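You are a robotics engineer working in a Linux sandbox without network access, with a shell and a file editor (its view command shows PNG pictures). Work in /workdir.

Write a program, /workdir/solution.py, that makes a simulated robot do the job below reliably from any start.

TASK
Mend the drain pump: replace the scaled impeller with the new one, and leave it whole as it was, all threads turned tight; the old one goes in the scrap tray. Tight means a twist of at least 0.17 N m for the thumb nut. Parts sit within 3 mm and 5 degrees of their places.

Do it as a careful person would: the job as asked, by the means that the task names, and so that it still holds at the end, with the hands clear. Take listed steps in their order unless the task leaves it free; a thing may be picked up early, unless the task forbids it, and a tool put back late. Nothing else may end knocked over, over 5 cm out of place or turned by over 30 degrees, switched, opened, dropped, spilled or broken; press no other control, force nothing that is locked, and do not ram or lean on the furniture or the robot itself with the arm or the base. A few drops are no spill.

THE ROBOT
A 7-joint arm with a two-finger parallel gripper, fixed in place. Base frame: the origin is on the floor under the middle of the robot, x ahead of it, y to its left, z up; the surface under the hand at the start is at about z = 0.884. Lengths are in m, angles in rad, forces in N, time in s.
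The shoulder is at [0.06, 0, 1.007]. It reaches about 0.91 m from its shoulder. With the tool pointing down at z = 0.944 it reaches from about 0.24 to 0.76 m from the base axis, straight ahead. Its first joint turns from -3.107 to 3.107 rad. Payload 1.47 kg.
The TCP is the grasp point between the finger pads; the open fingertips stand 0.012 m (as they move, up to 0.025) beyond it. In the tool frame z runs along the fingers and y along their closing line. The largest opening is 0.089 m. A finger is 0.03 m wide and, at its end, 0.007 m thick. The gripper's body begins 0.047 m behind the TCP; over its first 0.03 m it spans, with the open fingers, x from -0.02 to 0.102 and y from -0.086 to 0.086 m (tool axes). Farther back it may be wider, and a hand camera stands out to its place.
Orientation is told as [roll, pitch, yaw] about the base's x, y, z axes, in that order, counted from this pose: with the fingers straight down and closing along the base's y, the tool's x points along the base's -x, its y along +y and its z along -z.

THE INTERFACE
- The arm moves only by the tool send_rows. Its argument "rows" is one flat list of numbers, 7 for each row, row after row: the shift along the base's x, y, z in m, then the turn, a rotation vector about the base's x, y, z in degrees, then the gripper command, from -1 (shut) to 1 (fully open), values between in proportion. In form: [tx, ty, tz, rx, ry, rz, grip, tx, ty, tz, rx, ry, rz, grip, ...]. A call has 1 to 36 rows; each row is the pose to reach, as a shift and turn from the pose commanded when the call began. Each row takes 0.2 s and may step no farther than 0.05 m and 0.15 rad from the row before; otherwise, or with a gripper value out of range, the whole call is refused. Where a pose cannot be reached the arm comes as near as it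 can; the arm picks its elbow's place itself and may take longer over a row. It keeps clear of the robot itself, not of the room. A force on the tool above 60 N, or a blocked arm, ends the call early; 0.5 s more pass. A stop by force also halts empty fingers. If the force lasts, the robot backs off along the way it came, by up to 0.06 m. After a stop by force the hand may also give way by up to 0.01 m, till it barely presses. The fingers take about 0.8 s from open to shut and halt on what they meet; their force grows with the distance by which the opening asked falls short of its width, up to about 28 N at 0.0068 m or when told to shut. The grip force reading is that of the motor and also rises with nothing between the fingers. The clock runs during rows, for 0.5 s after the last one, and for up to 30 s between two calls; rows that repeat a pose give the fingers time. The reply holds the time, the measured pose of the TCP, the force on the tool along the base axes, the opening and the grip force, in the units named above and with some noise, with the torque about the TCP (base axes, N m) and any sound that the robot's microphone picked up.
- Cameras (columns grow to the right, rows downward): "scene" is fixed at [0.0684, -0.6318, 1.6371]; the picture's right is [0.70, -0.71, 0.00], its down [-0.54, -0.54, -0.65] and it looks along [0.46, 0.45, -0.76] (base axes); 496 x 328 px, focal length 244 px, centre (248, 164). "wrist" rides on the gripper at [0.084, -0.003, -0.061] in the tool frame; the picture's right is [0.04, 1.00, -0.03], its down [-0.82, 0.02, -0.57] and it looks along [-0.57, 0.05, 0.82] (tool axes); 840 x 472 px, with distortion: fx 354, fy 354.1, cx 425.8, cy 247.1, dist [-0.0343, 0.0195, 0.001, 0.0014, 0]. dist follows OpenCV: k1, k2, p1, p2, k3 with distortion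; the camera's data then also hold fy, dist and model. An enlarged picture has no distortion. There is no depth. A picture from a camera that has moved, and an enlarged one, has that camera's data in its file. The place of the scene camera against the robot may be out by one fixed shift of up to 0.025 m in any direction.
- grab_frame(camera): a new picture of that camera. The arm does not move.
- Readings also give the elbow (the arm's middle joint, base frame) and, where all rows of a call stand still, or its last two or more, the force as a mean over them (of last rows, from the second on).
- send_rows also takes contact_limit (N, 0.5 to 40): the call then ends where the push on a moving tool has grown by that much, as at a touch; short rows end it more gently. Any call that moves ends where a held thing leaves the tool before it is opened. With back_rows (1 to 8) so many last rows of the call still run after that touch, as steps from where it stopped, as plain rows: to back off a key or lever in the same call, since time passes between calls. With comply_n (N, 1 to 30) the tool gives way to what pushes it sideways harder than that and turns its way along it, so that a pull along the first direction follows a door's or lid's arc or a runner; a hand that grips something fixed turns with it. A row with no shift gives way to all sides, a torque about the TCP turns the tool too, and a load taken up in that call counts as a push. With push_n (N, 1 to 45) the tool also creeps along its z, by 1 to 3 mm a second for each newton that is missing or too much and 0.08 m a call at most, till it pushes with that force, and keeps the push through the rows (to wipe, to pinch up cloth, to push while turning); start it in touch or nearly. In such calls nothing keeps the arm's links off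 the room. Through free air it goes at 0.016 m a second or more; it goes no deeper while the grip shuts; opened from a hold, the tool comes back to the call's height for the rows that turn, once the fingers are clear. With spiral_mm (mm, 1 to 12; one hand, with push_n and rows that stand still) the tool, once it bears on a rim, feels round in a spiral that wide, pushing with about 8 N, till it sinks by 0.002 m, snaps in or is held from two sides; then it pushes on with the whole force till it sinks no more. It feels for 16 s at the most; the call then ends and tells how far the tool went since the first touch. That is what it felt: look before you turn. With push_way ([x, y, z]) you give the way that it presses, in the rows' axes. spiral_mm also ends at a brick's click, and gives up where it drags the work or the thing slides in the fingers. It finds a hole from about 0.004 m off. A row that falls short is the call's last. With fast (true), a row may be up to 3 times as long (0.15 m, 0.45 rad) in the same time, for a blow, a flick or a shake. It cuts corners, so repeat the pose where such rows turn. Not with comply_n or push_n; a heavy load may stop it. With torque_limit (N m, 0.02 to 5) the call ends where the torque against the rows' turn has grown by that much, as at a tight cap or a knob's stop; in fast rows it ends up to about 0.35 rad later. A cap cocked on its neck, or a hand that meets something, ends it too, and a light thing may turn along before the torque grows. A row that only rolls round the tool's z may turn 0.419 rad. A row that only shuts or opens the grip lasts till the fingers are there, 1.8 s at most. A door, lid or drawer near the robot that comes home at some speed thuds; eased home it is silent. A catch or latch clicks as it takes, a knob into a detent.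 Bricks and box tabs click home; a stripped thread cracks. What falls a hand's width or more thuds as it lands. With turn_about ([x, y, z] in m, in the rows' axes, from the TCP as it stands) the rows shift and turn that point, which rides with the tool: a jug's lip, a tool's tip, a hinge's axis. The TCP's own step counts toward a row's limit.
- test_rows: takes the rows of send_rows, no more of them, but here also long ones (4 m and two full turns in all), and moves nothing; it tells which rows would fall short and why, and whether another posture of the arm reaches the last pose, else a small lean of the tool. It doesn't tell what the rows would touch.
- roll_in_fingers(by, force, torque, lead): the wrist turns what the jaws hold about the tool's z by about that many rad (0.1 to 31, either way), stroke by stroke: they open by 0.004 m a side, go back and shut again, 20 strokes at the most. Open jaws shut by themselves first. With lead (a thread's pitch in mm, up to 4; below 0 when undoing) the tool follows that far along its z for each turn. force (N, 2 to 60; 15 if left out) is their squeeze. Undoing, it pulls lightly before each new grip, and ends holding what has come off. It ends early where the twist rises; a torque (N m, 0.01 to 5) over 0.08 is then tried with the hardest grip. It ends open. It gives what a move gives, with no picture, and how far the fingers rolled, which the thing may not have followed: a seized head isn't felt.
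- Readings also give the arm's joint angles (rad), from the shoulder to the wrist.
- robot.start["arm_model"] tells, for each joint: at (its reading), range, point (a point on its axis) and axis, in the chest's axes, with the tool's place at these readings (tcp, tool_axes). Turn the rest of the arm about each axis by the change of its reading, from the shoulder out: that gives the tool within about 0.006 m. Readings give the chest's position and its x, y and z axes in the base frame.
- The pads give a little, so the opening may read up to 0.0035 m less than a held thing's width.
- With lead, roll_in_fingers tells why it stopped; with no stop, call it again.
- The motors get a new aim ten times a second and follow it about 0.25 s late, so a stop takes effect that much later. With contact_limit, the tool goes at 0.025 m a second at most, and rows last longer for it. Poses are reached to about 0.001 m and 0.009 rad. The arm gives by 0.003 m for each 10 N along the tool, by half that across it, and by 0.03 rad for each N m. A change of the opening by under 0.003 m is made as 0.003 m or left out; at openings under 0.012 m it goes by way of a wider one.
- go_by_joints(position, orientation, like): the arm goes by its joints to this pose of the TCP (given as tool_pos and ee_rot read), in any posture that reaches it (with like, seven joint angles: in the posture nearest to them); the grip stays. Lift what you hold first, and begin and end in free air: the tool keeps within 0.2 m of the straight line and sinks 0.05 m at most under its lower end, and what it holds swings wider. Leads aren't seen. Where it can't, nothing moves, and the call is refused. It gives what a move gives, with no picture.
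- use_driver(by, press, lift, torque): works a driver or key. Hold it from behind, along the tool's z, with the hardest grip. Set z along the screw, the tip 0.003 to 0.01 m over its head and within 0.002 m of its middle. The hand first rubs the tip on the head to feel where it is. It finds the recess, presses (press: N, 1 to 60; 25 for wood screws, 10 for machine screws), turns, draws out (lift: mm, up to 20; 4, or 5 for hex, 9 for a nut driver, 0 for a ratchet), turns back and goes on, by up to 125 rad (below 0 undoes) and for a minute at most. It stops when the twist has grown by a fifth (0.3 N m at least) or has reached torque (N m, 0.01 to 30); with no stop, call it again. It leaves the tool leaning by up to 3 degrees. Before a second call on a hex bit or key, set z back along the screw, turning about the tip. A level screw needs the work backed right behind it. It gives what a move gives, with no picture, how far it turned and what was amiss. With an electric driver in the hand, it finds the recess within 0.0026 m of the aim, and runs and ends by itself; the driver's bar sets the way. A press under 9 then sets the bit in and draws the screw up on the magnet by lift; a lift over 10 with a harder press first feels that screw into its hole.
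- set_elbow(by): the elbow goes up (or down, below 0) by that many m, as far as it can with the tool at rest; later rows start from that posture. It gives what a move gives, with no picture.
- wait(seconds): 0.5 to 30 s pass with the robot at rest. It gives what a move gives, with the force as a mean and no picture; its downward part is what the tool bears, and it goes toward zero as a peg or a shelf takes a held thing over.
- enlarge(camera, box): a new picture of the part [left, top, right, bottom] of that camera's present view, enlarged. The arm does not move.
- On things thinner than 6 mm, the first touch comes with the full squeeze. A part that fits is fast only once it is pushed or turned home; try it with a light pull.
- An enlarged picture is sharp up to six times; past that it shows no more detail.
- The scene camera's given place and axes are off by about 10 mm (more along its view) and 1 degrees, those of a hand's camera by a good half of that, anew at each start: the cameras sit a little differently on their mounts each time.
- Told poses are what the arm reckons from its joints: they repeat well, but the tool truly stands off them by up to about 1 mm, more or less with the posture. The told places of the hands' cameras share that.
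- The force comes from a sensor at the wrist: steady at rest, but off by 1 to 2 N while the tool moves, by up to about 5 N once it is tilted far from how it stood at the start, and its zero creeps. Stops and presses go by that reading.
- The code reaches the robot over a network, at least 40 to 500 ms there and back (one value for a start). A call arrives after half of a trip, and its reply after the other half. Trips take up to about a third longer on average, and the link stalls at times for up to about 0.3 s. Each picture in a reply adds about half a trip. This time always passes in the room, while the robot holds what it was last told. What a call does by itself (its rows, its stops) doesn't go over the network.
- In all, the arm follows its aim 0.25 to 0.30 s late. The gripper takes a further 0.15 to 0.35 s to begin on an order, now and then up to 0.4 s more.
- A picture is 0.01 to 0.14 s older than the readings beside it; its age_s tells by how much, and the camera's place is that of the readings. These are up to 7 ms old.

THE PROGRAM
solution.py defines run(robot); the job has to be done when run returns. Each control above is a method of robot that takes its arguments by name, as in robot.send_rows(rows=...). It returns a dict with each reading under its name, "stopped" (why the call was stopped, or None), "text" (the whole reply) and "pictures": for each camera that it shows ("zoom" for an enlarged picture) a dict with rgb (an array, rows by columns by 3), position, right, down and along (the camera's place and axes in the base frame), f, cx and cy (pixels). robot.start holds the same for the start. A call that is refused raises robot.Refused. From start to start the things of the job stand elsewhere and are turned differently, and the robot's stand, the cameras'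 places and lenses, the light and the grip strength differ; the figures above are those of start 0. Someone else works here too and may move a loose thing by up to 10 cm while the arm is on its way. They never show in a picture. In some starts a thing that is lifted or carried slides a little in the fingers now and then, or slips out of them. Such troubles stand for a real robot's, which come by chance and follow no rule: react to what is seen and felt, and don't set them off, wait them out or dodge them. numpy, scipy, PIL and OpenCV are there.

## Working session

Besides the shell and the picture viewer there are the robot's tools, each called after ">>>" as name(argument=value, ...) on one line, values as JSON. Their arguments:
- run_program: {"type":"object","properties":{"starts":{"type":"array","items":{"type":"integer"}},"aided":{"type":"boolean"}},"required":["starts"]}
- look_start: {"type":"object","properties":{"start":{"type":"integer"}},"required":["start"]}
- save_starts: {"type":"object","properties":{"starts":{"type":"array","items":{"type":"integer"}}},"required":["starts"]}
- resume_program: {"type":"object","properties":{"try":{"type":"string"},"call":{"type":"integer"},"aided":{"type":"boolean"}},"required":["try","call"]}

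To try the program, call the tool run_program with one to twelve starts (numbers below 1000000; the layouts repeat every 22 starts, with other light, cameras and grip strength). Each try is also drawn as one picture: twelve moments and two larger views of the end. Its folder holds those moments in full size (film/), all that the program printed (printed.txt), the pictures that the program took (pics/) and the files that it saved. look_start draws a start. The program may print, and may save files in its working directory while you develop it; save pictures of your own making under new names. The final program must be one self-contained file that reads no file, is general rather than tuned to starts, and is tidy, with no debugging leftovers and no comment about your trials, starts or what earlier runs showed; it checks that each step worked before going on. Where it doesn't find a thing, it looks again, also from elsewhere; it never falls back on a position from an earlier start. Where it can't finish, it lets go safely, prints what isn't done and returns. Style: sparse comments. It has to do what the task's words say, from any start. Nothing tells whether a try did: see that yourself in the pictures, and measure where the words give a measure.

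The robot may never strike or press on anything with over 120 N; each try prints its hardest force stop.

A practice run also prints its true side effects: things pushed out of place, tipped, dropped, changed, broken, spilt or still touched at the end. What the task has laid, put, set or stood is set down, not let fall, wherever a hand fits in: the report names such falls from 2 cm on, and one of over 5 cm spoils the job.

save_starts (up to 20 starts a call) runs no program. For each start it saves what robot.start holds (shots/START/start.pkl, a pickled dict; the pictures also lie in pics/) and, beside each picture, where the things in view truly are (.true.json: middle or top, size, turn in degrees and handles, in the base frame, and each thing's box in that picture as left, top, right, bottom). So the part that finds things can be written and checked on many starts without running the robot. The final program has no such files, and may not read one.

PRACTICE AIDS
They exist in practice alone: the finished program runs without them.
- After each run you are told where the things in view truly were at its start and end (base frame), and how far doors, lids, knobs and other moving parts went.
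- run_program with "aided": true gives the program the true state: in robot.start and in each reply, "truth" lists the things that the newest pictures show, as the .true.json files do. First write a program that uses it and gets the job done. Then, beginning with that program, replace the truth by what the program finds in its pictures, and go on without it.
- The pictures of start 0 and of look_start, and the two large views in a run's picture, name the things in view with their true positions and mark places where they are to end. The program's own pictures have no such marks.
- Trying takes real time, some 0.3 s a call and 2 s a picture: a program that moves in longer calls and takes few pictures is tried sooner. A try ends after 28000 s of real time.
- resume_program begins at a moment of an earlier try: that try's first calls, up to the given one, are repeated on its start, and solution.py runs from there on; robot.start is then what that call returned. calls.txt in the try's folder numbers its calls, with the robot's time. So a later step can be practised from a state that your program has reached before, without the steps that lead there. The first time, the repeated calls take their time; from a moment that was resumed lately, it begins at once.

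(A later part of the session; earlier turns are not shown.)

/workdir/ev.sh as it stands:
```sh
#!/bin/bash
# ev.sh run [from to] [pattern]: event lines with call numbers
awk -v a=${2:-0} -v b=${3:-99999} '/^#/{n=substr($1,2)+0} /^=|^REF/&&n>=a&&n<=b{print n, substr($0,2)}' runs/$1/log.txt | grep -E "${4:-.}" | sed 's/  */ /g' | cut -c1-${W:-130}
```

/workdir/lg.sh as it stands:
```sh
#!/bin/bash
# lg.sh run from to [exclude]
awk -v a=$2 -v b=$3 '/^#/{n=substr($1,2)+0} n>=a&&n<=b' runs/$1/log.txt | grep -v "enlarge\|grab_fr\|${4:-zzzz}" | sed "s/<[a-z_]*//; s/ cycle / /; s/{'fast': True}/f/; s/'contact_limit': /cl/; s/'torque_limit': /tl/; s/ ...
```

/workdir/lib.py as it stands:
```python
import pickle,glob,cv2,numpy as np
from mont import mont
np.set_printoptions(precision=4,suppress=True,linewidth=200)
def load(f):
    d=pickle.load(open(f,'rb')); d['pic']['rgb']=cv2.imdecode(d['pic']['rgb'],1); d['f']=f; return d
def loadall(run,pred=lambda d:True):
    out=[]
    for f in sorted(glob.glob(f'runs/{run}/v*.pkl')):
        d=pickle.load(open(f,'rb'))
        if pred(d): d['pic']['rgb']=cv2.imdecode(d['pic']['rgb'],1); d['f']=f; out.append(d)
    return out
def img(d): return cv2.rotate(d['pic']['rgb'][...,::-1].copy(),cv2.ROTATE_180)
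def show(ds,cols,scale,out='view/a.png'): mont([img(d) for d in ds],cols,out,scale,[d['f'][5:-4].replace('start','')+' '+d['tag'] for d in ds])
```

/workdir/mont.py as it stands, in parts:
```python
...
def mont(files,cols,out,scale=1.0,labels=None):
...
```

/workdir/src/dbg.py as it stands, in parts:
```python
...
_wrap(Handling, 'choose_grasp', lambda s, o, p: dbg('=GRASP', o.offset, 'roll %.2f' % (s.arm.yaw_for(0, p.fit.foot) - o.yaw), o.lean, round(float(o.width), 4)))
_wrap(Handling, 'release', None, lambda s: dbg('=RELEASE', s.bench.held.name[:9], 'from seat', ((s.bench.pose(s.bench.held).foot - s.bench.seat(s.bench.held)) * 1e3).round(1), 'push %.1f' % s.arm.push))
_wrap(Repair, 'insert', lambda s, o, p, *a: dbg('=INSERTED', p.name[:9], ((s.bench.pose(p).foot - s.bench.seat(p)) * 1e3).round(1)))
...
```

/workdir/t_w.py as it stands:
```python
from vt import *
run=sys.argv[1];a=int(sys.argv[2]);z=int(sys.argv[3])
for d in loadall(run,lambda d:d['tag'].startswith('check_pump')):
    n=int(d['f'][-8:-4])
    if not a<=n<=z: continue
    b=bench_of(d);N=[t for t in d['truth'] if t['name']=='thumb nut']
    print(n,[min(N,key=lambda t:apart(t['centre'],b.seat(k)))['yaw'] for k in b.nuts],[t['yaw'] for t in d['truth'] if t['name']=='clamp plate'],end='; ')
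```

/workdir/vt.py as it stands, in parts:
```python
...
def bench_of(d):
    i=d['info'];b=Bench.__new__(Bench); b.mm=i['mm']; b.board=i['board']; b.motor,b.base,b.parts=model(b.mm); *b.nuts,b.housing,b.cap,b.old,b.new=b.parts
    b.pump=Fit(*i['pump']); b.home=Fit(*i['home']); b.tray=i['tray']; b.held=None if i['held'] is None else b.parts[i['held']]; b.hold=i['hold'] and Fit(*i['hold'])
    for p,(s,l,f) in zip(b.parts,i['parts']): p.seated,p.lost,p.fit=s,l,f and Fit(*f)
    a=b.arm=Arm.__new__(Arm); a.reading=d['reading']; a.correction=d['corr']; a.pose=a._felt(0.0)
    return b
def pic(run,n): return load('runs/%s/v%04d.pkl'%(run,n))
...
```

>>> run_program(starts=[39,72,44,45,46,47,48,49], aided=true)

```text
start 39: the program ran to its end; ended at 1265 s after 585 calls; force stops 0; side effects: none; picture: runs/015_start39/film.png
truly, at the start (base frame, m): new impeller middle [0.441, -0.252, 0.892], turned -160.0 degrees; pump housing middle [0.556, -0.24, 0.959], turned -115.0 degrees; clamp plate middle [0.58, -0.251, 0.972], turned -115.0 degrees; thumb nut middle [0.607, -0.263, 0.981], turned 122.0 degrees; thumb nut middle [0.57, -0.21, 0.981], turned -8.0 degrees; thumb nut middle [0.543, -0.269, 0.981], turned -49.0 degrees; pump scrap top [0.486, -0.447, 0.887], turned -22.0 degrees; pump motor middle [0.573, -0.248, 0.93], turned -115.0 degrees; pump parts board middle [0.561, -0.253, 0.878], turned -121.0 degrees; scrap tray middle [0.486, -0.447, 0.895], turned -22.0 degrees
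truly, at the end (base frame, m): pump housing middle [0.561, -0.242, 0.959], turned -118.0 degrees; clamp plate middle [0.584, -0.254, 0.972], turned -117.0 degrees; shaft cap middle [0.577, -0.25, 0.961], turned 58.0 degrees; thumb nut middle [0.611, -0.267, 0.98], turned 177.0 degrees; thumb nut middle [0.575, -0.212, 0.98], turned -52.0 degrees; thumb nut middle [0.546, -0.27, 0.98], turned 28.0 degrees; scaled impeller middle [0.487, -0.443, 0.896], turned 141.0 degrees; pump scrap top [0.488, -0.449, 0.887], turned -23.0 degrees; pump motor middle [0.577, -0.25, 0.93], turned -117.0 degrees; pump parts board middle [0.563, -0.254, 0.878], turned -121.0 degrees; scrap tray middle [0.488, -0.449, 0.895], turned -23.0 degrees
truly, parts that move: lantern battery lid turns from 0 (shut) to 85 (open) degrees: -0 at the start, -0 to -0 on the way, -0 at the end; lantern switch turns from 0 (shut) to 60 (open) degrees: -0 at the start, -0 to -0 on the way, -0 at the end
Trying again: the shaft cap is not where it was
Trying again: pull test
The pump is mended.

start 72: the program ran to its end; ended at 1509 s after 948 calls; force stops 0; side effects: none; picture: runs/015_start72/film.png
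truly, at the start (base frame, m): new impeller middle [0.434, -0.381, 0.908], turned 173.0 degrees; pump housing middle [0.479, -0.452, 0.976], turned -154.0 degrees; clamp plate middle [0.49, -0.476, 0.99], turned -154.0 degrees; thumb nut middle [0.504, -0.504, 0.999], turned -154.0 degrees; thumb nut middle [0.508, -0.437, 0.999], turned 90.0 degrees; thumb nut middle [0.449, -0.466, 0.999], turned -36.0 degrees; pump scrap top [0.328, -0.614, 0.902], turned -56.0 degrees; pump motor middle [0.487, -0.469, 0.947], turned -154.0 degrees; scrap tray middle [0.328, -0.614, 0.911], turned -56.0 degrees; pump parts board middle [0.49, -0.464, 0.894], turned -146.0 degrees
truly, at the end (base frame, m): pump housing middle [0.476, -0.451, 0.976], turned -155.0 degrees; clamp plate middle [0.487, -0.475, 0.99], turned -155.0 degrees; thumb nut middle [0.5, -0.502, 0.999], turned 98.0 degrees; thumb nut middle [0.506, -0.436, 0.999], turned 60.0 degrees; thumb nut middle [0.446, -0.464, 0.999], turned 74.0 degrees; scaled impeller middle [0.331, -0.61, 0.912], turned 121.0 degrees; pump scrap top [0.33, -0.615, 0.902], turned -56.0 degrees; pump motor middle [0.484, -0.467, 0.947], turned -155.0 degrees; pump parts board middle [0.491, -0.466, 0.894], turned -146.0 degrees; scrap tray middle [0.33, -0.615, 0.911], turned -56.0 degrees
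truly, parts that move: peg drawer slides from 0 (shut) to 400 (open) mm: 0 at the start, 0 to 0 on the way, 0 at the end; lantern battery lid turns from 0 (shut) to 85 (open) degrees: -0 at the start, -0 to -0 on the way, -0 at the end; lantern switch turns from 0 (shut) to 60 (open) degrees: -0 at the start, -0 to -0 on the way, -0 at the end; button drawer slides from 0 (shut) to 400 (open) mm: 27.1 at the start, 27.1 to 27.1 on the way, 27.1 at the end
Trying again: the new impeller is not where it was
Trying again: pull test
The pump is mended.

start 44: the program ran to its end; ended at 1153 s after 409 calls; force stops 0; side effects: none; picture: runs/015_start44/film.png
truly, at the start (base frame, m): new impeller middle [0.531, -0.337, 0.902], turned 22.0 degrees; pump housing middle [0.411, -0.401, 0.967], turned -128.0 degrees; clamp plate middle [0.432, -0.417, 0.981], turned -128.0 degrees; thumb nut middle [0.455, -0.435, 0.99], turned 60.0 degrees; thumb nut middle [0.431, -0.376, 0.989], turned -128.0 degrees; thumb nut middle [0.391, -0.427, 0.989], turned -128.0 degrees; pump scrap top [0.355, -0.587, 0.897], turned 45.0 degrees; pump motor middle [0.426, -0.413, 0.939], turned -128.0 degrees
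truly, at the end (base frame, m): new impeller middle [0.531, -0.337, 0.902], turned 22.0 degrees; pump housing middle [0.417, -0.406, 0.976], turned -129.0 degrees; clamp plate middle [0.439, -0.424, 0.995], turned -131.0 degrees; thumb nut middle [0.498, -0.265, 0.906], turned 145.0 degrees; thumb nut middle [0.219, -0.361, 0.897], turned 145.0 degrees; thumb nut middle [0.287, -0.472, 0.906], turned -48.0 degrees; pump scrap top [0.355, -0.587, 0.897], turned 45.0 degrees; pump motor middle [0.425, -0.413, 0.939], turned -128.0 degrees; pump parts board middle [0.445, -0.419, 0.888], turned -135.0 degrees
truly, parts that move: lantern switch turns from 0 (shut) to 60 (open) degrees: -0 at the start, -0 to -0 on the way, -0 at the end; lantern battery lid turns from 0 (shut) to 85 (open) degrees: -0 at the start, -0 to -0 on the way, -0 at the end
Trying again: the housing with its clamp plate has left the fingers
Trying again: the fingers have missed the housing with its clamp plate
Trying again: the fingers have missed the housing with its clamp plate
Trying again: the fingers have missed the housing with its clamp plate
Trying again: the fingers have missed the housing with its clamp plate
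Trying again: the fingers have missed the housing with its clamp plate
Trying again: the fingers have missed the housing with its clamp plate
Giving up: the fingers have missed the housing with its clamp plate. Not done: take off the housing with its clamp plate; take off the shaft cap; put the scaled impeller in the scrap tray; fit the new impeller; fit the shaft cap; fit the housing with its clamp plate; screw on the thumb nut; screw on the thumb nut; screw on the thumb nut; turn the thumb nuts tight; put the pump back in its place.

start 45: the program ran to its end; ended at 2140 s after 1305 calls; force stops 0; side effects: none; picture: runs/015_start45/film.png
truly, at the start (base frame, m): new impeller middle [0.458, -0.529, 0.892], turned 20.0 degrees; pump housing middle [0.311, -0.55, 0.957], turned -160.0 degrees; clamp plate middle [0.32, -0.575, 0.97], turned -160.0 degrees; thumb nut middle [0.33, -0.602, 0.979], turned -20.0 degrees; thumb nut middle [0.341, -0.539, 0.979], turned -160.0 degrees; thumb nut middle [0.281, -0.561, 0.979], turned -160.0 degrees; pump scrap top [0.171, -0.707, 0.887], turned 39.0 degrees; pump motor middle [0.317, -0.568, 0.929], turned -160.0 degrees; pump parts board middle [0.319, -0.589, 0.879], turned -149.0 degrees
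truly, at the end (base frame, m): pump housing middle [0.309, -0.54, 0.957], turned -163.0 degrees; clamp plate middle [0.317, -0.565, 0.97], turned -163.0 degrees; thumb nut middle [0.325, -0.593, 0.979], turned 45.0 degrees; thumb nut middle [0.339, -0.531, 0.979], turned 11.0 degrees; thumb nut middle [0.279, -0.55, 0.979], turned 15.0 degrees; scaled impeller middle [0.174, -0.703, 0.896], turned 106.0 degrees; pump scrap top [0.171, -0.708, 0.887], turned 39.0 degrees; pump motor middle [0.314, -0.558, 0.929], turned -163.0 degrees; pump parts board middle [0.32, -0.59, 0.879], turned -149.0 degrees
truly, parts that move: lantern battery lid turns from 0 (shut) to 85 (open) degrees: -0 at the start, -0 to -0 on the way, -0 at the end; lantern switch turns from 0 (shut) to 60 (open) degrees: -0 at the start, -0 to -0 on the way, -0 at the end
Trying again: the hand stopped on its way: stopped in row 17: the held thing left the tool; the commanded pose is now the measured one
Trying again: pull test
Trying again: the housing with its clamp plate has left the fingers
The pump is mended.

start 46: the program ran to its end; ended at 2009 s after 1231 calls; force stops 0; side effects: none; picture: runs/015_start46/film.png
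truly, at the start (base frame, m): new impeller middle [0.436, -0.494, 0.901], turned 153.0 degrees; pump housing middle [0.274, -0.492, 0.966], turned -154.0 degrees; clamp plate middle [0.286, -0.515, 0.979], turned -154.0 degrees; thumb nut middle [0.299, -0.542, 0.988], turned -38.0 degrees; thumb nut middle [0.303, -0.478, 0.988], turned -154.0 degrees; thumb nut middle [0.245, -0.506, 0.988], turned -154.0 degrees; pump scrap top [0.153, -0.685, 0.895], turned 120.0 degrees
truly, at the end (base frame, m): pump housing middle [0.275, -0.497, 0.966], turned -154.0 degrees; clamp plate middle [0.288, -0.52, 0.979], turned -154.0 degrees; shaft cap middle [0.284, -0.513, 0.968], turned -151.0 degrees; thumb nut middle [0.3, -0.546, 0.988], turned 131.0 degrees; thumb nut middle [0.305, -0.482, 0.988], turned 39.0 degrees; thumb nut middle [0.247, -0.51, 0.988], turned -11.0 degrees; scaled impeller middle [0.155, -0.682, 0.905], turned 105.0 degrees; pump scrap top [0.153, -0.687, 0.895], turned 120.0 degrees; pump motor middle [0.284, -0.513, 0.938], turned -154.0 degrees; pump parts board middle [0.275, -0.532, 0.887], turned -149.0 degrees
truly, parts that move: lantern battery lid turns from 0 (shut) to 85 (open) degrees: -0 at the start, -0 to -0 on the way, -0 at the end; lantern switch turns from 0 (shut) to 60 (open) degrees: -0 at the start, -0 to -0 on the way, -0 at the end
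Trying again: pull test
The pump is mended.

start 47: the program ran to its end; ended at 1425 s after 749 calls; force stops 0; side effects: none; picture: runs/015_start47/film.png
truly, at the start (base frame, m): new impeller middle [0.213, 0.554, 0.902], turned 36.0 degrees; pump housing middle [0.34, 0.544, 0.966], turned -53.0 degrees; clamp plate middle [0.36, 0.559, 0.979], turned -53.0 degrees; thumb nut middle [0.383, 0.576, 0.988], turned 92.0 degrees; thumb nut middle [0.321, 0.569, 0.987], turned -53.0 degrees; thumb nut middle [0.358, 0.518, 0.987], turned -53.0 degrees; pump scrap top [0.524, 0.488, 0.896], turned 136.0 degrees; pump motor middle [0.354, 0.555, 0.939], turned -53.0 degrees; pump parts board middle [0.353, 0.576, 0.888], turned -44.0 degrees
truly, at the end (base frame, m): pump housing middle [0.338, 0.543, 0.966], turned -54.0 degrees; clamp plate middle [0.359, 0.558, 0.979], turned -54.0 degrees; thumb nut middle [0.383, 0.575, 0.987], turned 58.0 degrees; thumb nut middle [0.32, 0.569, 0.987], turned 130.0 degrees; thumb nut middle [0.357, 0.518, 0.987], turned 152.0 degrees; scaled impeller middle [0.518, 0.489, 0.906], turned -126.0 degrees; pump scrap top [0.524, 0.489, 0.896], turned 136.0 degrees; pump motor middle [0.353, 0.554, 0.939], turned -54.0 degrees; pump parts board middle [0.353, 0.577, 0.888], turned -44.0 degrees; scrap tray middle [0.524, 0.489, 0.905], turned 136.0 degrees
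truly, parts that move: lantern switch turns from 0 (shut) to 60 (open) degrees: -0 at the start, -0 to -0 on the way, -0 at the end; lantern battery lid turns from 0 (shut) to 85 (open) degrees: -0 at the start, -0 to -0 on the way, -0 at the end
Trying again: pull test
The pump is mended.

start 48: the program ran to its end; ended at 1405 s after 881 calls; force stops 0; side effects: none; picture: runs/015_start48/film.png
truly, at the start (base frame, m): new impeller middle [0.583, -0.258, 0.889], turned -177.0 degrees; pump housing middle [0.483, -0.355, 0.953], turned -135.0 degrees; clamp plate middle [0.501, -0.373, 0.966], turned -135.0 degrees; thumb nut middle [0.521, -0.393, 0.974], turned -135.0 degrees; thumb nut middle [0.505, -0.332, 0.975], turned -5.0 degrees; thumb nut middle [0.461, -0.377, 0.975], turned -80.0 degrees; pump scrap top [0.382, -0.539, 0.883], turned -43.0 degrees; pump motor middle [0.496, -0.368, 0.926], turned -135.0 degrees; pump parts board middle [0.48, -0.37, 0.875], turned -132.0 degrees; scrap tray middle [0.382, -0.539, 0.892], turned -43.0 degrees
truly, at the end (base frame, m): pump housing middle [0.486, -0.356, 0.953], turned -137.0 degrees; clamp plate middle [0.504, -0.374, 0.966], turned -136.0 degrees; shaft cap middle [0.498, -0.368, 0.955], turned 77.0 degrees; thumb nut middle [0.523, -0.394, 0.974], turned -102.0 degrees; thumb nut middle [0.508, -0.333, 0.974], turned 39.0 degrees; thumb nut middle [0.463, -0.377, 0.974], turned 41.0 degrees; scaled impeller middle [0.384, -0.534, 0.893], turned 128.0 degrees; pump scrap top [0.384, -0.539, 0.883], turned -43.0 degrees; pump motor middle [0.498, -0.368, 0.926], turned -136.0 degrees; pump parts board middle [0.482, -0.371, 0.875], turned -132.0 degrees
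truly, parts that move: lantern battery lid turns from 0 (shut) to 85 (open) degrees: -0 at the start, -0 to -0 on the way, -0 at the end; lantern switch turns from 0 (shut) to 60 (open) degrees: -0 at the start, -0 to -0 on the way, -0 at the end
Trying again: the hand does not get down to its place
Trying again: pull test
The pump is mended.

start 49: the program ran to its end; ended at 1278 s after 717 calls; force stops 0; side effects: none; picture: runs/015_start49/film.png
truly, at the start (base frame, m): new impeller middle [0.493, -0.498, 0.907], turned 94.0 degrees; pump housing middle [0.348, -0.519, 0.971], turned -144.0 degrees; clamp plate middle [0.363, -0.54, 0.984], turned -144.0 degrees; thumb nut middle [0.38, -0.563, 0.993], turned -144.0 degrees; thumb nut middle [0.374, -0.5, 0.993], turned -144.0 degrees; thumb nut middle [0.323, -0.537, 0.994], turned 76.0 degrees; pump scrap top [0.235, -0.688, 0.901], turned 37.0 degrees; pump motor middle [0.359, -0.534, 0.944], turned -144.0 degrees; pump parts board middle [0.37, -0.534, 0.893], turned -149.0 degrees; rechargeable battery middle [0.649, -0.329, 0.9], turned -158.0 degrees; rechargeable battery middle [0.678, -0.317, 0.9], turned -158.0 degrees; battery tray middle [0.693, -0.311, 0.897], turned -158.0 degrees; rechargeable battery middle [0.708, -0.305, 0.9], turned -158.0 degrees; rechargeable battery middle [0.738, -0.293, 0.9], turned -158.0 degrees
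truly, at the end (base frame, m): pump housing middle [0.338, -0.514, 0.971], turned -148.0 degrees; clamp plate middle [0.352, -0.536, 0.984], turned -148.0 degrees; thumb nut middle [0.367, -0.561, 0.993], turned 114.0 degrees; thumb nut middle [0.365, -0.498, 0.993], turned 90.0 degrees; thumb nut middle [0.312, -0.531, 0.993], turned 83.0 degrees; scaled impeller middle [0.235, -0.686, 0.911], turned 114.0 degrees; pump scrap top [0.235, -0.69, 0.901], turned 37.0 degrees; pump motor middle [0.348, -0.53, 0.944], turned -148.0 degrees; pump parts board middle [0.37, -0.535, 0.893], turned -149.0 degrees
truly, parts that move: lantern battery lid turns from 0 (shut) to 85 (open) degrees: -0 at the start, -0 to -0 on the way, -0 at the end
Trying again: pull test
The pump is mended.
```

```bash
cd /workdir; for s in 39 72 45 46 47 48 49; do echo "== $s: $(grep -c pop runs/015_start$s/log.txt) pops at $(grep -i 'pop\b\|click\|snap' runs/015_start$s/log.txt | sed 's/^\(#[0-9]*\) t[0-9]* \([a-z_]*\).* q [-0-9.]* [-0-9.]*/\1 \2/' | cut -c1-50| tr '\n' ';')"; ./ev.sh 015_start$s 0 9999 "(INSERTED|RELEASE) shaft|POPT" | grep -v "\-[67][0-9]\.[0-9]*\s*\]" | tr '\n' ';' | sed 's/shaft cap//g; s/from seat//g'; echo; done
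```

```text
== 39: 1 pops at #190 draw_off heard: pop;
270 INSERTED  [-0.2 0.1 1.1];275 RELEASE   [ 0.7 -0.5 1. ] push 17.6;281 POPTEST;311 INSERTED  [0.3 0.2 0.7];315 RELEASE   [0.7 0.2 0.6] push 16.6;
== 72: 1 pops at #235 draw_off heard: pop;
240 RELEASE   [-259.3 13.8 -81. ] push 2.3;314 INSERTED  [0.5 0.2 0.9];318 RELEASE   [0.9 0.3 0.6] push 16.5;324 POPTEST;339 RELEASE   [-98. 121.6 -80.5] push 2.4;357 INSERTED  [-0.1 0.3 4.8];363 RELEASE   [ 0.5 -0.2 0.5] push 17.2;
== 45: 2 pops at #247 draw_off heard: pop;#339 press heard: snap;#373 pry_cap heard: pop;#409 press heard: snap;
335 INSERTED  [0.3 0.2 0.4];340 RELEASE   [ 0.2 0. -1.1] push 16.0;346 POPTEST;405 INSERTED  [0.4 0.2 0.5];410 RELEASE   [ 0.3 0.4 -0.8] push 16.6;
== 46: 1 pops at #233 draw_off heard: pop;
301 INSERTED  [-0.1 -0. 1. ];306 RELEASE   [ 0.5 -0.4 0.8] push 17.3;313 POPTEST;346 INSERTED  [-0.4 0.2 0.8];351 RELEASE   [ 0.3 -0.2 0.6] push 17.4;
== 47: 1 pops at #211 draw_off heard: pop;
281 INSERTED  [-0.3 -0.1 1.1];285 RELEASE   [0.4 0.2 1.2] push 16.3;291 POPTEST;322 INSERTED  [0. 0.2 1.3];327 RELEASE   [0.3 0.4 1.1] push 17.4;
== 48: 1 pops at #199 draw_off heard: pop;
306 INSERTED  [ 0.2 -0.1 0.5];310 RELEASE   [ 0.6 -0.1 0.3] push 16.2;316 POPTEST;346 INSERTED  [ 0.5 -0.2 0.7];350 RELEASE   [ 0.5 -0.3 0.6] push 17.4;
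== 49: 1 pops at #213 draw_off heard: pop;
284 INSERTED  [0.5 0.9 4.2];290 RELEASE   [ 0.6 0.1 -0.6] push 17.7;297 POPTEST;345 INSERTED  [0.8 0.9 0.3];350 RELEASE   [1.2 0.7 0.1] push 16.7;
```

```bash
cd /workdir && ./ev.sh 015_start44 150 230 | head -24; for s in 39 72 45 48; do ./ev.sh 015_start$s 0 9999 "TROUBLE" | grep -v pull | cut -c1-60; done; cat > t_x.py <<'E'
from vt import *
ds=[d for d in loadall('015_start44') if int(d['f'][-8:-4])>160][:10]
show(ds[:8],4,0.5)
for d in ds[:10]: print(d['f'][-8:-4],[(t['name'][:7],t['centre'],t['yaw'],t['tilt']) for t in d['truth'] if t['name'] in('pump housing','clamp plate')])
E
python t_x.py
```

```text
160 HOLD thumb nut 0.53 [0.1 0.2 19.8] y134.3 t179.2
160 PUMP True 0.64 [-0.0 -0.0 0.0] y0.6 t0.0
163 RELEASE thumb nut from seat [-103.6 -45.2 -84. ] push 0.9
166 CONFIRM thumb nut True 0.70 [286.8 -472.0 893.0] y18.5 t0.0 floor -0.6
166 STEP remove housing with its clamp plate
171 PUMP True 0.58 [-0.0 0.1 0.0] y0.4 t0.0
176 TROUBLE the housing with its clamp plate has left the fingers
182 GLIMPSE housing w 0.19 [432.0 -417.2 949.7] y-40.0 t0.0
183 GLIMPSE housing w 0.10 [420.7 -353.8 880.4] y55.0 t0.0
184 GLIMPSE housing w 0.15 [635.6 -562.7 898.7] y-170.0 t0.0
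185 GLIMPSE housing w 0.12 [688.7 -480.6 889.5] y105.0 t0.0
186 GLIMPSE housing w 0.08 [609.5 -446.6 892.0] y-170.0 t0.0
187 GLIMPSE housing w 0.10 [392.0 -391.5 919.9] y-120.0 t0.0
190 GLIMPSE housing w 0.33 [432.2 -416.3 954.3] y-40.0 t0.0
191 GLIMPSE housing w 0.10 [459.8 -377.3 941.4] y15.0 t0.0
192 GLIMPSE housing w 0.16 [631.0 -587.2 876.5] y95.0 t0.0
193 GLIMPSE housing w 0.07 [167.1 -184.6 889.9] y-135.0 t0.0
194 GLIMPSE housing w 0.09 [540.0 -658.0 881.5] y85.0 t0.0
195 GLIMPSE housing w 0.13 [459.2 -392.2 982.1] y15.0 t0.0
197 CROSS housing w 0.30 [432.1 -416.7 953.3] y-39.7 t0.0
197 GRASP [0. 0. 0.0525] roll -1.20 [0. 0.] 0.0262
199 CONFIRM housing w True 0.47 [432.1 -416.5 953.3] y-39.9 t0.0 floor 59.7
202 TROUBLE the fingers have missed the housing with its clamp plate
208 GLIMPSE housing w 0.29 [430.8 -416.4 954.8] y80.0 t0.0
250 TROUBLE the shaft cap is not where it was
271 TROUBLE the new impeller is not where it was
289 TROUBLE the hand stopped on its way: stopped in row 17: 
425 TROUBLE the housing with its clamp plate has left the fi
255 TROUBLE the hand does not get down to its place
0166 [('pump ho', [0.411, -0.402, 0.967], -128.0, 0), ('clamp p', [0.432, -0.417, 0.981], -128.0, 0)]
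0169 [('pump ho', [0.411, -0.402, 0.967], -128.0, 0), ('clamp p', [0.432, -0.417, 0.981], -128.0, 0)]
0171 [('pump ho', [0.411, -0.402, 0.967], -128.0, 0), ('clamp p', [0.432, -0.417, 0.981], -128.0, 0)]
0179 [('pump ho', [0.416, -0.404, 0.975], -128.0, 3), ('clamp p', [0.438, -0.422, 0.995], -130.0, 0)]
0181 [('pump ho', [0.416, -0.404, 0.975], -128.0, 3), ('clamp p', [0.438, -0.422, 0.995], -130.0, 0)]
0182 [('pump ho', [0.416, -0.404, 0.975], -128.0, 3), ('clamp p', [0.438, -0.422, 0.995], -130.0, 0)]
0183 [('pump ho', [0.416, -0.404, 0.975], -128.0, 3), ('clamp p', [0.438, -0.422, 0.995], -130.0, 0)]
0184 [('pump ho', [0.416, -0.404, 0.975], -128.0, 3), ('clamp p', [0.438, -0.422, 0.995], -130.0, 0)]
0185 [('pump ho', [0.416, -0.404, 0.975], -128.0, 3), ('clamp p', [0.438, -0.422, 0.995], -130.0, 0)]
0186 [('pump ho', [0.416, -0.404, 0.975], -128.0, 3), ('clamp p', [0.438, -0.422, 0.995], -130.0, 0)]
```

View /workdir/view/a.png

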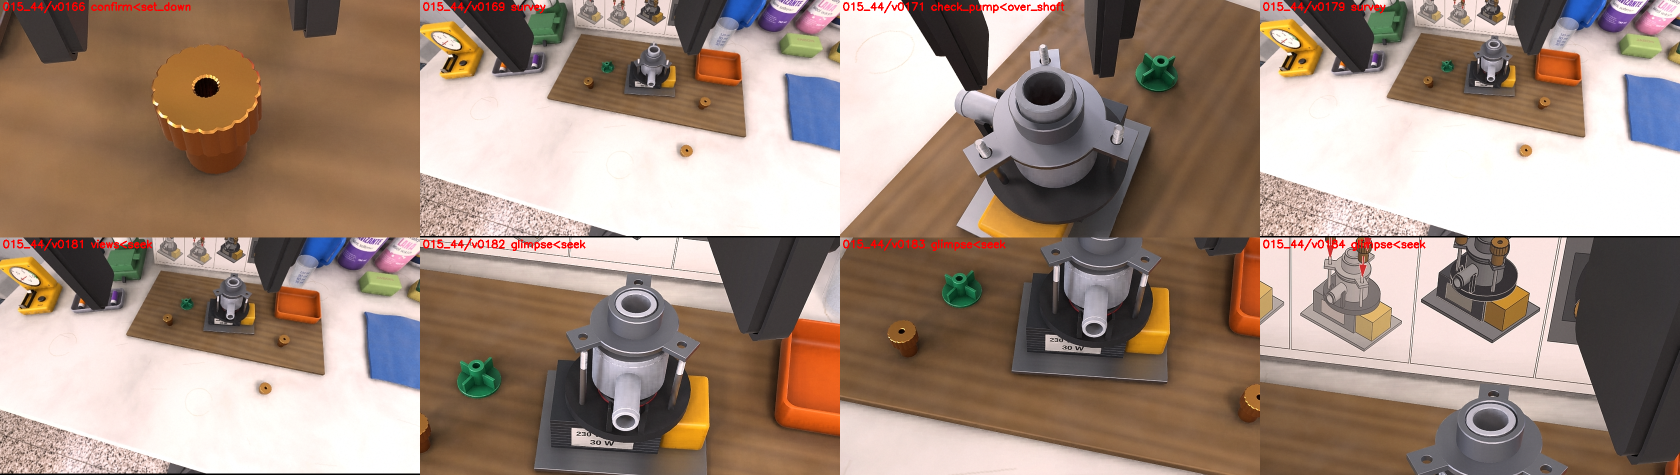

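```bash
cd /workdir && W=190 ./lg.sh 015_start44 172 177; echo; W=190 ./lg.sh 015_start45 285 290; ./ev.sh 015_start45 290 318 | cut -c1-80; W=190 ./lg.sh 015_start45 422 426;  ./ev.sh 015_start45 426 470 | cut -c1-80; ./lg.sh 015_start48 245 256
```

```text
#172 t358 take_off p 425.7 -412.3 1005.5 y1.44 M 0.3 -0.4 -0.2 Tz 0.00 o 38.4 g0
#173 t360 lower {cl3} p 425.4 -412.5 991.5 y1.44 F -0.1 -0.5 -0.4 Tz 0.00 o 38.4 g0
#174 t362 grip p 425.4 -412.6 991.7 y1.43 M -0.1 -0.3 -0.0 Tz 0.00 o 26.0 g28
#175 t365 draw_off p 425.7 -412.9 999.3 y1.43 M -0.1 -0.1 -1.7 Tz 0.00 o 26.0 g28
#176 t367 lift_clear p 426.2 -412.6 1027.3 y1.43 M -0.1 -0.2 -0.1 Tz 0.00 o 0.0 g19 stopped in row 8: the held thing left the tool; the commanded pose is now the measured one
=TROUBLE the housing with its clamp plate has left the fingers
#177 t368 let_go p 426.3 -412.6 1027.1 y1.43 F -0.3 -0.4 0.0 Tz 0.00 o 0.0 g20

#285 t605 lower {cl3} p 458.2 -528.6 897.3 y-1.57 F 0.1 0.2 0.7 Tz -0.02 o 25.0 g0
#286 t607 grip p 458.1 -528.7 897.2 y-1.57 M 0.1 0.2 0.7 Tz -0.02 o 12.5 g28
#287 t609 pick p 457.6 -528.2 926.9 y-1.57 M 0.1 0.2 0.5 Tz -0.02 o 12.5 g28
=HOLD new impel 0.74 [0.7 -0.1 14.0] y90.1 t177.8
#289 t613 travel f p 344.4 -549.3 1003.0 y1.65 F 0.3 0.1 0.5 Tz -0.01 o 0.0 g22 stopped in row 17: the held thing left the tool; the commanded pose is now the measured one
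=TROUBLE the hand stopped on its way: stopped in row 17: the held thing left the tool; the commanded pose is now the measured one
#290 t614 let_go p 344.3 -549.3 1003.1 y1.65 F 0.1 0.1 0.5 Tz -0.01 o 0.0 g23
295 GLIMPSE new impel 0.43 [446.6 -482.2 879.9] y0.0 t0.0
296 GLIMPSE new impel 0.33 [369.9 -562.2 892.1] y-140.0 t90.0
298 CROSS new impel 0.54 [443.9 -480.4 883.1] y0.0 t0.0
298 GRASP [0. 0. 0.0133] roll 0.25 [0. 0.] 0.0125
300 CONFIRM new impel True 0.69 [444.1 -480.3 883.1] y0.0 t0.0 floor -0.3
305 HOLD new impel 0.77 [0.1 -0.3 13.3] y-65.6 t179.3
307 HOLD new impel 0.67 [0.3 -0.1 13.0] y-65.6 t178.6
307 PUMP True 0.61 [-2.3 11.0 0.0] y-0.9 t0.0
311 LINED [-0.5 -0.3 -0.2]
313 INSERTED new impel [-0.2 -0.2 0. ]
314 RELEASE new impel from seat [-0.2 -0.1 0. ] push 2.8
318 PUMP True 0.59 [-2.6 10.7 0.0] y-0.8 t0.0
318 STEP _refit_test shaft cap
#422 t827 pick p 216.7 -363.2 937.7 y0.92 F 0.0 0.2 0.2 Tz -0.03 o 37.8 g0
#423 t829 lower {cl3} p 216.6 -363.1 927.6 y0.92 F 0.0 0.1 0.3 Tz -0.02 o 37.8 g0
#424 t831 grip p 216.6 -363.1 927.7 y0.92 M -0.1 0.1 0.5 Tz -0.02 o 25.6 g28
#425 t832 pick p 216.6 -364.0 957.3 y0.92 F -0.1 0.4 0.3 Tz -0.03 o 0.0 g22 stopped in row 5: the held thing left the tool; the commanded pose is now the measured one
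=TROUBLE the housing with its clamp plate has left the fingers
#426 t833 let_go p 216.3 -363.2 987.9 y0.92 F 0.0 0.3 0.2 Tz -0.03 o 0.0 g23
431 GLIMPSE housing w 0.32 [216.2 -366.3 878.0] y-70.0 t0.0
432 GLIMPSE housing w 0.11 [334.4 -503.2 880.5] y20.0 t0.0
433 GLIMPSE housing w 0.10 [550.4 -346.9 872.5] y165.0 t0.0
434 GLIMPSE housing w 0.04 [548.9 -422.0 859.5] y120.0 t0.0
435 GLIMPSE housing w 0.04 [156.8 -487.3 878.9] y0.0 t0.0
436 GLIMPSE housing w 0.32 [216.3 -366.3 877.8] y-70.0 t0.0
438 CROSS housing w 0.42 [216.8 -366.6 875.3] y-67.8 t0.0
438 GRASP [0. 0. 0.0521] roll 1.06 [0. 0.] 0.026
440 CONFIRM housing w True 0.48 [216.4 -367.5 875.3] y-68.0 t0.0 floor -8.0
445 HOLD housing w 0.50 [-0.0 -0.2 52.3] y-59.7 t179.9
447 HOLD housing w 0.49 [-0.1 -0.2 52.4] y-59.8 t179.9
447 PUMP True 0.60 [-2.9 8.4 0.0] y-0.5 t0.0
448 LINED [-0.3 -0. -0.4]
449 INSERTED housing w [-0.3 -0.9 0.6]
452 RELEASE housing w from seat [-0.2 -0.8 0.4] push 7.2
457 PUMP True 0.50 [-2.8 8.4 0.0] y-0.8 t0.0
457 STEP wrapped thumb nut
460 GRASP [0. 0. 0.0203] roll -2.25 [0. 0.] 0.0233
462 CONFIRM thumb nut True 0.71 [424.6 -451.1 882.6] y-117.9 t0.0 floor -0.7
467 HOLD thumb nut 0.60 [-0.3 -0.0 20.5] y-164.0 t179.3
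469 HOLD thumb nut 0.55 [-0.5 0.1 20.1] y-164.0 t179.3
469 PUMP True 0.60 [-2.9 8.5 0.0] y-0.6 t0.0
#245 t475 line_up p 496.4 -367.7 972.4 y1.31 M -0.4 -0.3 -0.2 Tz 0.01 o 12.0 g28
#246 t477 line_up p 496.4 -367.7 972.4 y1.31 M -0.4 -0.3 -0.2 Tz 0.01 o 12.0 g28
#247 t478 line_up p 496.4 -367.7 972.4 y1.31 M -0.4 -0.3 -0.1 Tz 0.01 o 12.0 g29
=LINED [0.4 0.1 0.1]
#248 t479 lower {cl2} p 495.8 -368.3 968.5 y1.31 F -0.5 -0.6 -0.6 Tz 0.00 o 12.0 g28 STOP4
#249 t480 lower p 495.8 -368.2 968.8 y1.31 M 1.5 -2.9 -1.0 Tz 0.01 o 12.0 g28
#250 t482 lower {cl2} p 495.9 -368.1 967.5 y1.31 F -0.1 -0.4 -0.2 Tz 0.01 o 12.0 g28 STOP3
#251 t483 lower p 495.6 -368.2 967.7 y1.31 M 1.8 -3.1 -0.9 Tz 0.01 o 12.0 g28
#252 t484 lower {cl2} p 495.6 -368.4 967.8 y1.31 F 0.1 -0.5 0.1 Tz 0.01 o 12.0 g27 STOP3
#253 t485 lower p 495.6 -368.4 967.4 y1.31 M 2.1 -2.9 0.5 Tz 0.01 o 12.0 g28
#254 t486 lower {cl2} p 495.5 -368.0 966.6 y1.31 F 2.5 -3.6 -1.2 Tz 0.01 o 12.0 g28 STOP3
#255 t487 lower p 495.5 -368.2 966.6 y1.31 M 1.8 -3.0 0.2 Tz 0.00 o 12.0 g28
=TROUBLE the hand does not get down to its place
#256 t493 travel f p 467.5 -80.6 908.4 y1.45 M 0.1 -0.3 -0.3 Tz 0.01 o 12.0 g28
```

```bash
cd /workdir && for s in 45 46; do echo == $s; ./ev.sh 015_start$s 300 9999 "WRENCH|WOUND" | sed 's/WRENCH //; s/ -1 / : /' | cut -c1-70; done
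```

```text
== 45
499 WOUND 31.0
541 WOUND 31.0
594 WOUND 31.0
611 0 : 1 -1 1 0 0 0 0
624 1 : 3 1 1 1 1 2 2
637 2 : 1 -1 -2 0 -2 0 1
650 0 : 1 -1 -2 0 0 1 -2
663 1 : 1 2 -1 -2 -1 0 0
676 2 : 2 1 0 0 1 0 0
689 0 : 0 -2 0 0 -1 0 0
702 1 : -1 -1 1 -1 -1 1 0
715 2 : 2 3 2 0 2 1 -1
728 0 : 1 2 2 1 0 -1 -1
741 1 : 1 -1 0 0 -1 -2 -1
754 2 : 1 0 2 -1 -1 1 1
767 0 : -1 -1 0 1 -1 0 -1
780 1 : 1 3 1 2 -1 1 -1
793 2 : -1 0 0 2 0 1 0
806 0 : 0 -1 -2 0 -2 -1 -1
819 1 : 1 -1 0 1 1 0 1
832 2 : 2 1 1 1 1 2 1
845 0 : 1 2 -1 1 0 -2 0
858 1 : 1 2 0 -1 2 0 -1
871 2 : 1 0 2 0 0 1 2
884 0 : 2 1 2 1 1 2 1
897 1 : 0 -2 -1 -1 -1 -1 -1
910 2 : 1 0 0 0 0 -1 1
923 0 : 1 -1 0 1 1 0 2
936 1 : 1 -1 0 0 -1 -1 0
949 2 : 1 -1 1 0 0 2 0
962 0 : 1 0 -2 0 -2 -1 0
975 1 : 1 0 0 -1 2 0 0
988 2 : 1 0 0 -1 0 0 -1
1001 0 : 2 2 0 0 1 2 2
1014 1 : 1 1 -1 -2 -1 1 -2
1027 2 : 1 2 0 -1 2 1 2
1040 0 : 1 -2 -1 0 1 1 0
1053 1 : 2 0 1 0 0 -1 0
1066 2 : 1 0 2 2 0 1 1
1079 0 : 1 1 2 1 1 1 0
1092 1 : 2 -1 0 2 2 0 3
1105 2 : 0 -2 1 -1 -3 0 -1
1118 0 : 0 -1 2 -2 -1 -1 -1
1131 1 : 1 0 0 -2 -1 0 1
1144 2 : 1 -2 -2 1 -1 -1 -2
1164 0 : 2 4 7 6 11 12 6 -2
1187 1 : 5 9 10 13 15 22 22 27 27 27 31 32
1208 2 : 2 2 2 9 2 0 14 17 22
1227 0 : -1 20 27 32 35
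1247 2 : -6 22 22 27 33 32
1265 0 : 6 3 10 31 38
1279 1 : 25 30 30
1297 2 : 10 4 -3 30 36
== 46
415 WOUND 31.0
455 WOUND 31.0
495 WOUND 31.0
512 0 : 1 -2 2 1 0 2 1
525 1 : 1 0 0 2 1 2 1
538 2 : 1 2 2 2 2 2 2
551 0 : 1 -1 -1 1 0 -1 1
564 1 : -2 1 0 1 0 2 1
577 2 : 2 0 1 1 1 1 2
590 0 : 2 -1 2 1 1 0 0
603 1 : 1 1 1 1 -1 0 0
616 2 : 2 1 3 2 3 1 2
629 0 : 3 1 1 2 2 1 1
642 1 : 0 0 0 -2 0 0 0
655 2 : 2 2 2 3 3 3 3
668 0 : 1 0 0 0 1 0 -1
681 1 : 0 0 -2 0 1 0 1
694 2 : 2 2 1 1 0 2 2
708 0 : 1 1 1 1 1 2 1
721 1 : 1 0 1 -1 0 0 0
734 2 : 1 2 1 1 0 1 1
747 0 : 1 2 1 1 1 2 3
760 1 : 2 1 1 2 0 1 2
773 2 : 2 0 1 3 3 2 0
786 0 : 0 1 2 -1 -2 0 0
799 1 : 2 1 1 1 0 1 3
812 2 : 2 3 1 1 3 2 2
825 0 : 2 0 0 0 1 0 2
838 1 : 0 1 0 0 1 2 2
851 2 : 2 2 2 2 3 2 2
864 0 : 1 1 0 -1 -1 1 0
877 1 : 2 1 1 1 0 1 1
890 2 : -1 0 0 1 0 2 -1
903 0 : 3 1 1 1 1 0 2
916 1 : 0 1 0 0 1 -1 -1
929 2 : 2 1 1 0 1 2 3
942 0 : 2 2 1 2 1 2 3
955 1 : 0 -2 1 0 0 1 2
968 2 : 1 2 2 0 -2 -2 0
981 0 : 1 1 0 0 -1 0 1
994 1 : 0 2 1 -2 0 0 -1
1007 2 : 2 2 2 1 2 2 3
1020 0 : 1 0 0 -1 0 1 1
1033 1 : 0 0 -1 1 0 1 1
1046 2 : 0 1 1 2 0 1 1
1059 0 : 3 1 0 1 2 1 3
1077 1 : 1 0 3 5 10 15 5 8
1090 2 : 2 1 1 0 3 4 8
1110 0 : 11 12 16 15 21 19 27 27 35
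1133 1 : 16 17 15 19 19 20 19 13 20 19 21 21
1152 2 : 11 17 21 23 23 29 30
1169 1 : 10 6 21 27 36
1191 0 : 29 16 24 25 23 18 16 14 11 0 40
1208 1 : 16 14 11 8 1 36
1223 2 : 0 29 30
```

```bash
cd /workdir && for s in 39 72 45 46 47 48 49; do echo -n "$s $(grep BENCH runs/015_start$s/log.txt | cut -d' ' -f2): strokes "; awk '/^=STEP/{if(n&&k<3){printf "%d ",n;k++};n=0} /spin<unscrew.*torque_limit/{n++}' runs/015_start$s/log.txt; echo -n " wrench/nut: "; for k in 0 1 2; do echo -n "$(./ev.sh 015_start$s 300 9999 "WRENCH $k -1" | awk '{m=0;for(i=5;i<=NF;i++)if($i>m)m=$i; if(m<7)f++; else printf "%s%d,", (p++?"":f+0 " free "), m}') | "; done; ./ev.sh 015_start$s 300 9999 "WOUND|INSERTED th" | awk '{printf "%s ", $NF=="]"?$(NF-1):$NF}'; echo; done; grep -h "draw_off<unscrew" runs/015_start45/log.txt | head -7 | cut -c1-110
```

```text
39 1.0091: strokes 6 6 5  wrench/nut: 0 free 36,38, | 0 free 33,39, | 0 free 31,34, | 3.5] 31.0 2.5] 31.0 3.4] 31.0 
72 1.0406: strokes 8 7 7  wrench/nut: 6 free 8,35,34, | 7 free 31,30, | 7 free 25,34,41, | 4.6] 31.0 4.1] 31.0 3.9] 31.0 
45 0.9915: strokes 9 9 9  wrench/nut: 14 free 12,35,38, | 14 free 32,30, | 14 free 22,33,36, | 4.9] 31.0 4.9] 31.0 4.8] 31.0 
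46 1.0059: strokes 9 9 9  wrench/nut: 15 free 35,40, | 14 free 15,21,36,36, | 14 free 8,30,30, | 5.1] 31.0 5.2] 31.0 5.3] 31.0 
47 0.9858: strokes 5 7 7  wrench/nut: 2 free 31,35,38, | 1 free 9,24,34,34, | 1 free 10,37,38, | 3.1] 31.0 3.2] 31.0 2.8] 31.0 
48 0.9853: strokes 7 7 6  wrench/nut: 5 free 22,34,38, | 5 free 10,34,39, | 5 free 19,36,34, | 2.8] 31.0 3.3] 31.0 2.7] 31.0 
49 0.9915: strokes 7 7 5  wrench/nut: 1 free 23,36,34, | 1 free 20,34,34, | 1 free 23,33,38, | 4.3] 31.0 4.3] 31.0 3.7] 31.0 
#62 t112 draw_off<unscrew   p 325.2 -590.2 989.3 r 0.000 0.005 -1.69 M 0.1 0.8 -4.1 Tz 0.01 o 24.0 g28 q 1.0 -
#63 t114 draw_off<unscrew   p 325.2 -590.2 989.2 r 0.000 0.003 -1.69 M -0.3 0.7 0.2 Tz 0.01 o 24.0 g28 q 1.0 -
#67 t126 draw_off<unscrew   p 325.5 -590.8 989.5 r 0.000 -0.002 -1.69 M -0.5 1.2 -5.7 Tz 0.00 o 22.7 g28 q 1.1
#68 t127 draw_off<unscrew   p 325.5 -591.8 988.9 r 0.000 -0.005 -1.69 M 0.7 -1.6 0.2 Tz -0.01 o 22.7 g28 q 1.1
#72 t139 draw_off<unscrew   p 325.1 -591.1 989.5 r 0.000 0.002 -1.69 M -0.3 0.8 -5.5 Tz 0.00 o 24.3 g28 q 1.0 
#73 t140 draw_off<unscrew   p 325.2 -591.2 989.7 r 0.002 0.000 -1.70 M 0.5 -2.2 0.2 Tz 0.00 o 24.3 g28 q 1.0 -
#77 t152 draw_off<unscrew   p 325.8 -591.4 989.3 r 0.002 0.003 -1.69 M -0.3 0.9 -5.6 Tz 0.02 o 24.0 g28 q 1.0 
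```

```bash
cd /workdir && python t_w.py 015_start46 1040 1240; echo; ./lg.sh 015_start46 1172 1191 | cut -d' ' -f1,3- | cut -c1-90; python t_w.py 015_start45 1140 1310
```

```text
1048 [-150.0, 121.0, 66.0] [-153.0]; 1061 [160.0, 121.0, 66.0] [-153.0]; 1079 [159.0, 68.0, 66.0] [-153.0]; 1092 [159.0, 68.0, 14.0] [-153.0]; 1112 [134.0, 68.0, 14.0] [-153.0]; 1135 [134.0, 46.0, 14.0] [-154.0]; 1154 [134.0, 46.0, -7.0] [-154.0]; 1171 [134.0, 41.0, -7.0] [-154.0]; 1193 [131.0, 41.0, -7.0] [-154.0]; 1210 [131.0, 39.0, -7.0] [-154.0]; 1225 [131.0, 39.0, -11.0] [-154.0]; 
#1172 wrench p 300.1 -546.1 1006.5 y2.48 M -0.4 -0.5 0.5 Tz 0.02 o 31.2 g0
#1173 lower {cl3} p 300.4 -546.3 992.4 y2.48 F -0.3 -0.5 0.5 Tz 0.02 o 31.2 g0
#1174 grip p 300.4 -546.4 992.6 y2.48 M -0.3 -0.7 0.7 Tz 0.03 o 24.3 g29
#1175 press p 300.3 -546.4 992.5 y2.49 M -0.7 1.4 6.7 Tz 0.02 o 24.3 g28
#1176 press p 300.3 -546.4 992.5 y2.49 M -1.2 3.5 12.3 Tz 0.08 o 24.3 g28
#1177 press p 300.4 -546.5 992.4 y2.48 M -1.5 4.7 16.2 Tz 0.16 o 24.3 g28
#1178 wrench p 300.4 -546.5 992.2 y2.45 F -0.8 3.2 15.9 Tz 0.31 o 24.3 g28
#1179 wrench p 300.6 -546.8 991.8 y2.39 F 0.5 1.7 14.2 Tz 0.18 o 24.3 g28
#1180 wrench p 300.5 -546.8 991.5 y2.34 F 0.5 1.0 14.0 Tz 0.26 o 24.3 g28
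#1181 wrench p 300.3 -546.7 991.0 y2.29 F -0.1 1.0 13.9 Tz 0.27 o 24.3 g28
#1182 wrench p 300.4 -546.7 990.8 y2.24 F 0.0 0.1 12.5 Tz 0.25 o 24.3 g28
#1183 wrench p 300.5 -546.9 990.5 y2.19 F -1.1 0.7 12.2 Tz 0.20 o 24.3 g28
#1184 wrench p 300.3 -546.9 990.3 y2.14 F 0.3 0.8 12.2 Tz 0.18 o 24.3 g28
#1185 wrench p 300.5 -547.1 990.0 y2.09 F -0.5 0.8 11.0 Tz 0.16 o 24.0 g28
#1186 wrench p 300.4 -547.2 989.8 y2.04 F -0.5 0.9 11.2 Tz 0.13 o 23.7 g28
#1187 wrench p 300.3 -547.3 989.5 y1.99 F 0.0 0.9 11.9 Tz 0.02 o 23.1 g28
#1188 wrench p 300.5 -547.8 989.3 y1.90 F 0.2 -1.2 9.9 Tz 0.42 o 22.8 g28
#1189 press p 300.3 -547.8 989.3 y1.89 M 1.0 -4.3 4.0 Tz 0.11 o 22.8 g28
#1190 press p 300.0 -547.6 989.3 y1.88 M -0.1 -4.4 1.3 Tz 0.19 o 22.8 g27
#1191 grip p 300.0 -547.7 989.3 y1.88 M -0.5 -0.4 0.6 Tz 0.02 o 31.2 g0
=WRENCH -1 29 16 24 25 23 18 16 14 11 0 40
1146 [92.0, 60.0, 68.0] [-162.0]; 1166 [57.0, 60.0, 68.0] [-162.0]; 1189 [57.0, 13.0, 68.0] [-162.0]; 1210 [57.0, 13.0, 29.0] [-162.0]; 1229 [51.0, 13.0, 29.0] [-162.0]; 1249 [50.0, 13.0, 18.0] [-162.0]; 1267 [45.0, 13.0, 18.0] [-162.0]; 1281 [45.0, 11.0, 18.0] [-162.0]; 1299 [45.0, 11.0, 15.0] [-163.0]; 
```

```bash
cd /workdir && cat > t_x.py <<'E'
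from vt import *
d=pic('015_start44',171); b=bench_of(d); print(b.mm,b.board,[(t['name'],t['size'],t['centre']) for t in d['truth'] if t['name'] in('pump housing','clamp plate','pump motor')])
ds=loadall('015_start45',lambda d:d['tag'].startswith(('inspect','check_pump')) and (d['info']['held']==3 or (not d['info']['parts'][3][0] and d['tag'][0]=='c')))
ims=[img(x) for x in (ds[0],ds[1],pic('015_start44',199),pic('015_start44',182))]
mont([cv2.resize(i,None,fx=470/i.shape[0],fy=470/i.shape[0])[:,100:740] if i.shape[1]>i.shape[0] else i for i in ims],2,'view/a.png',1)
E
python t_x.py
```

```text
0.0010008770679763531 0.8935768505887747 [('pump housing', [0.053, 0.088, 0.059], [0.411, -0.402, 0.967]), ('clamp plate', [0.087, 0.076, 0.017], [0.432, -0.417, 0.981]), ('pump motor', [0.133, 0.102, 0.094], [0.425, -0.413, 0.939])]
```

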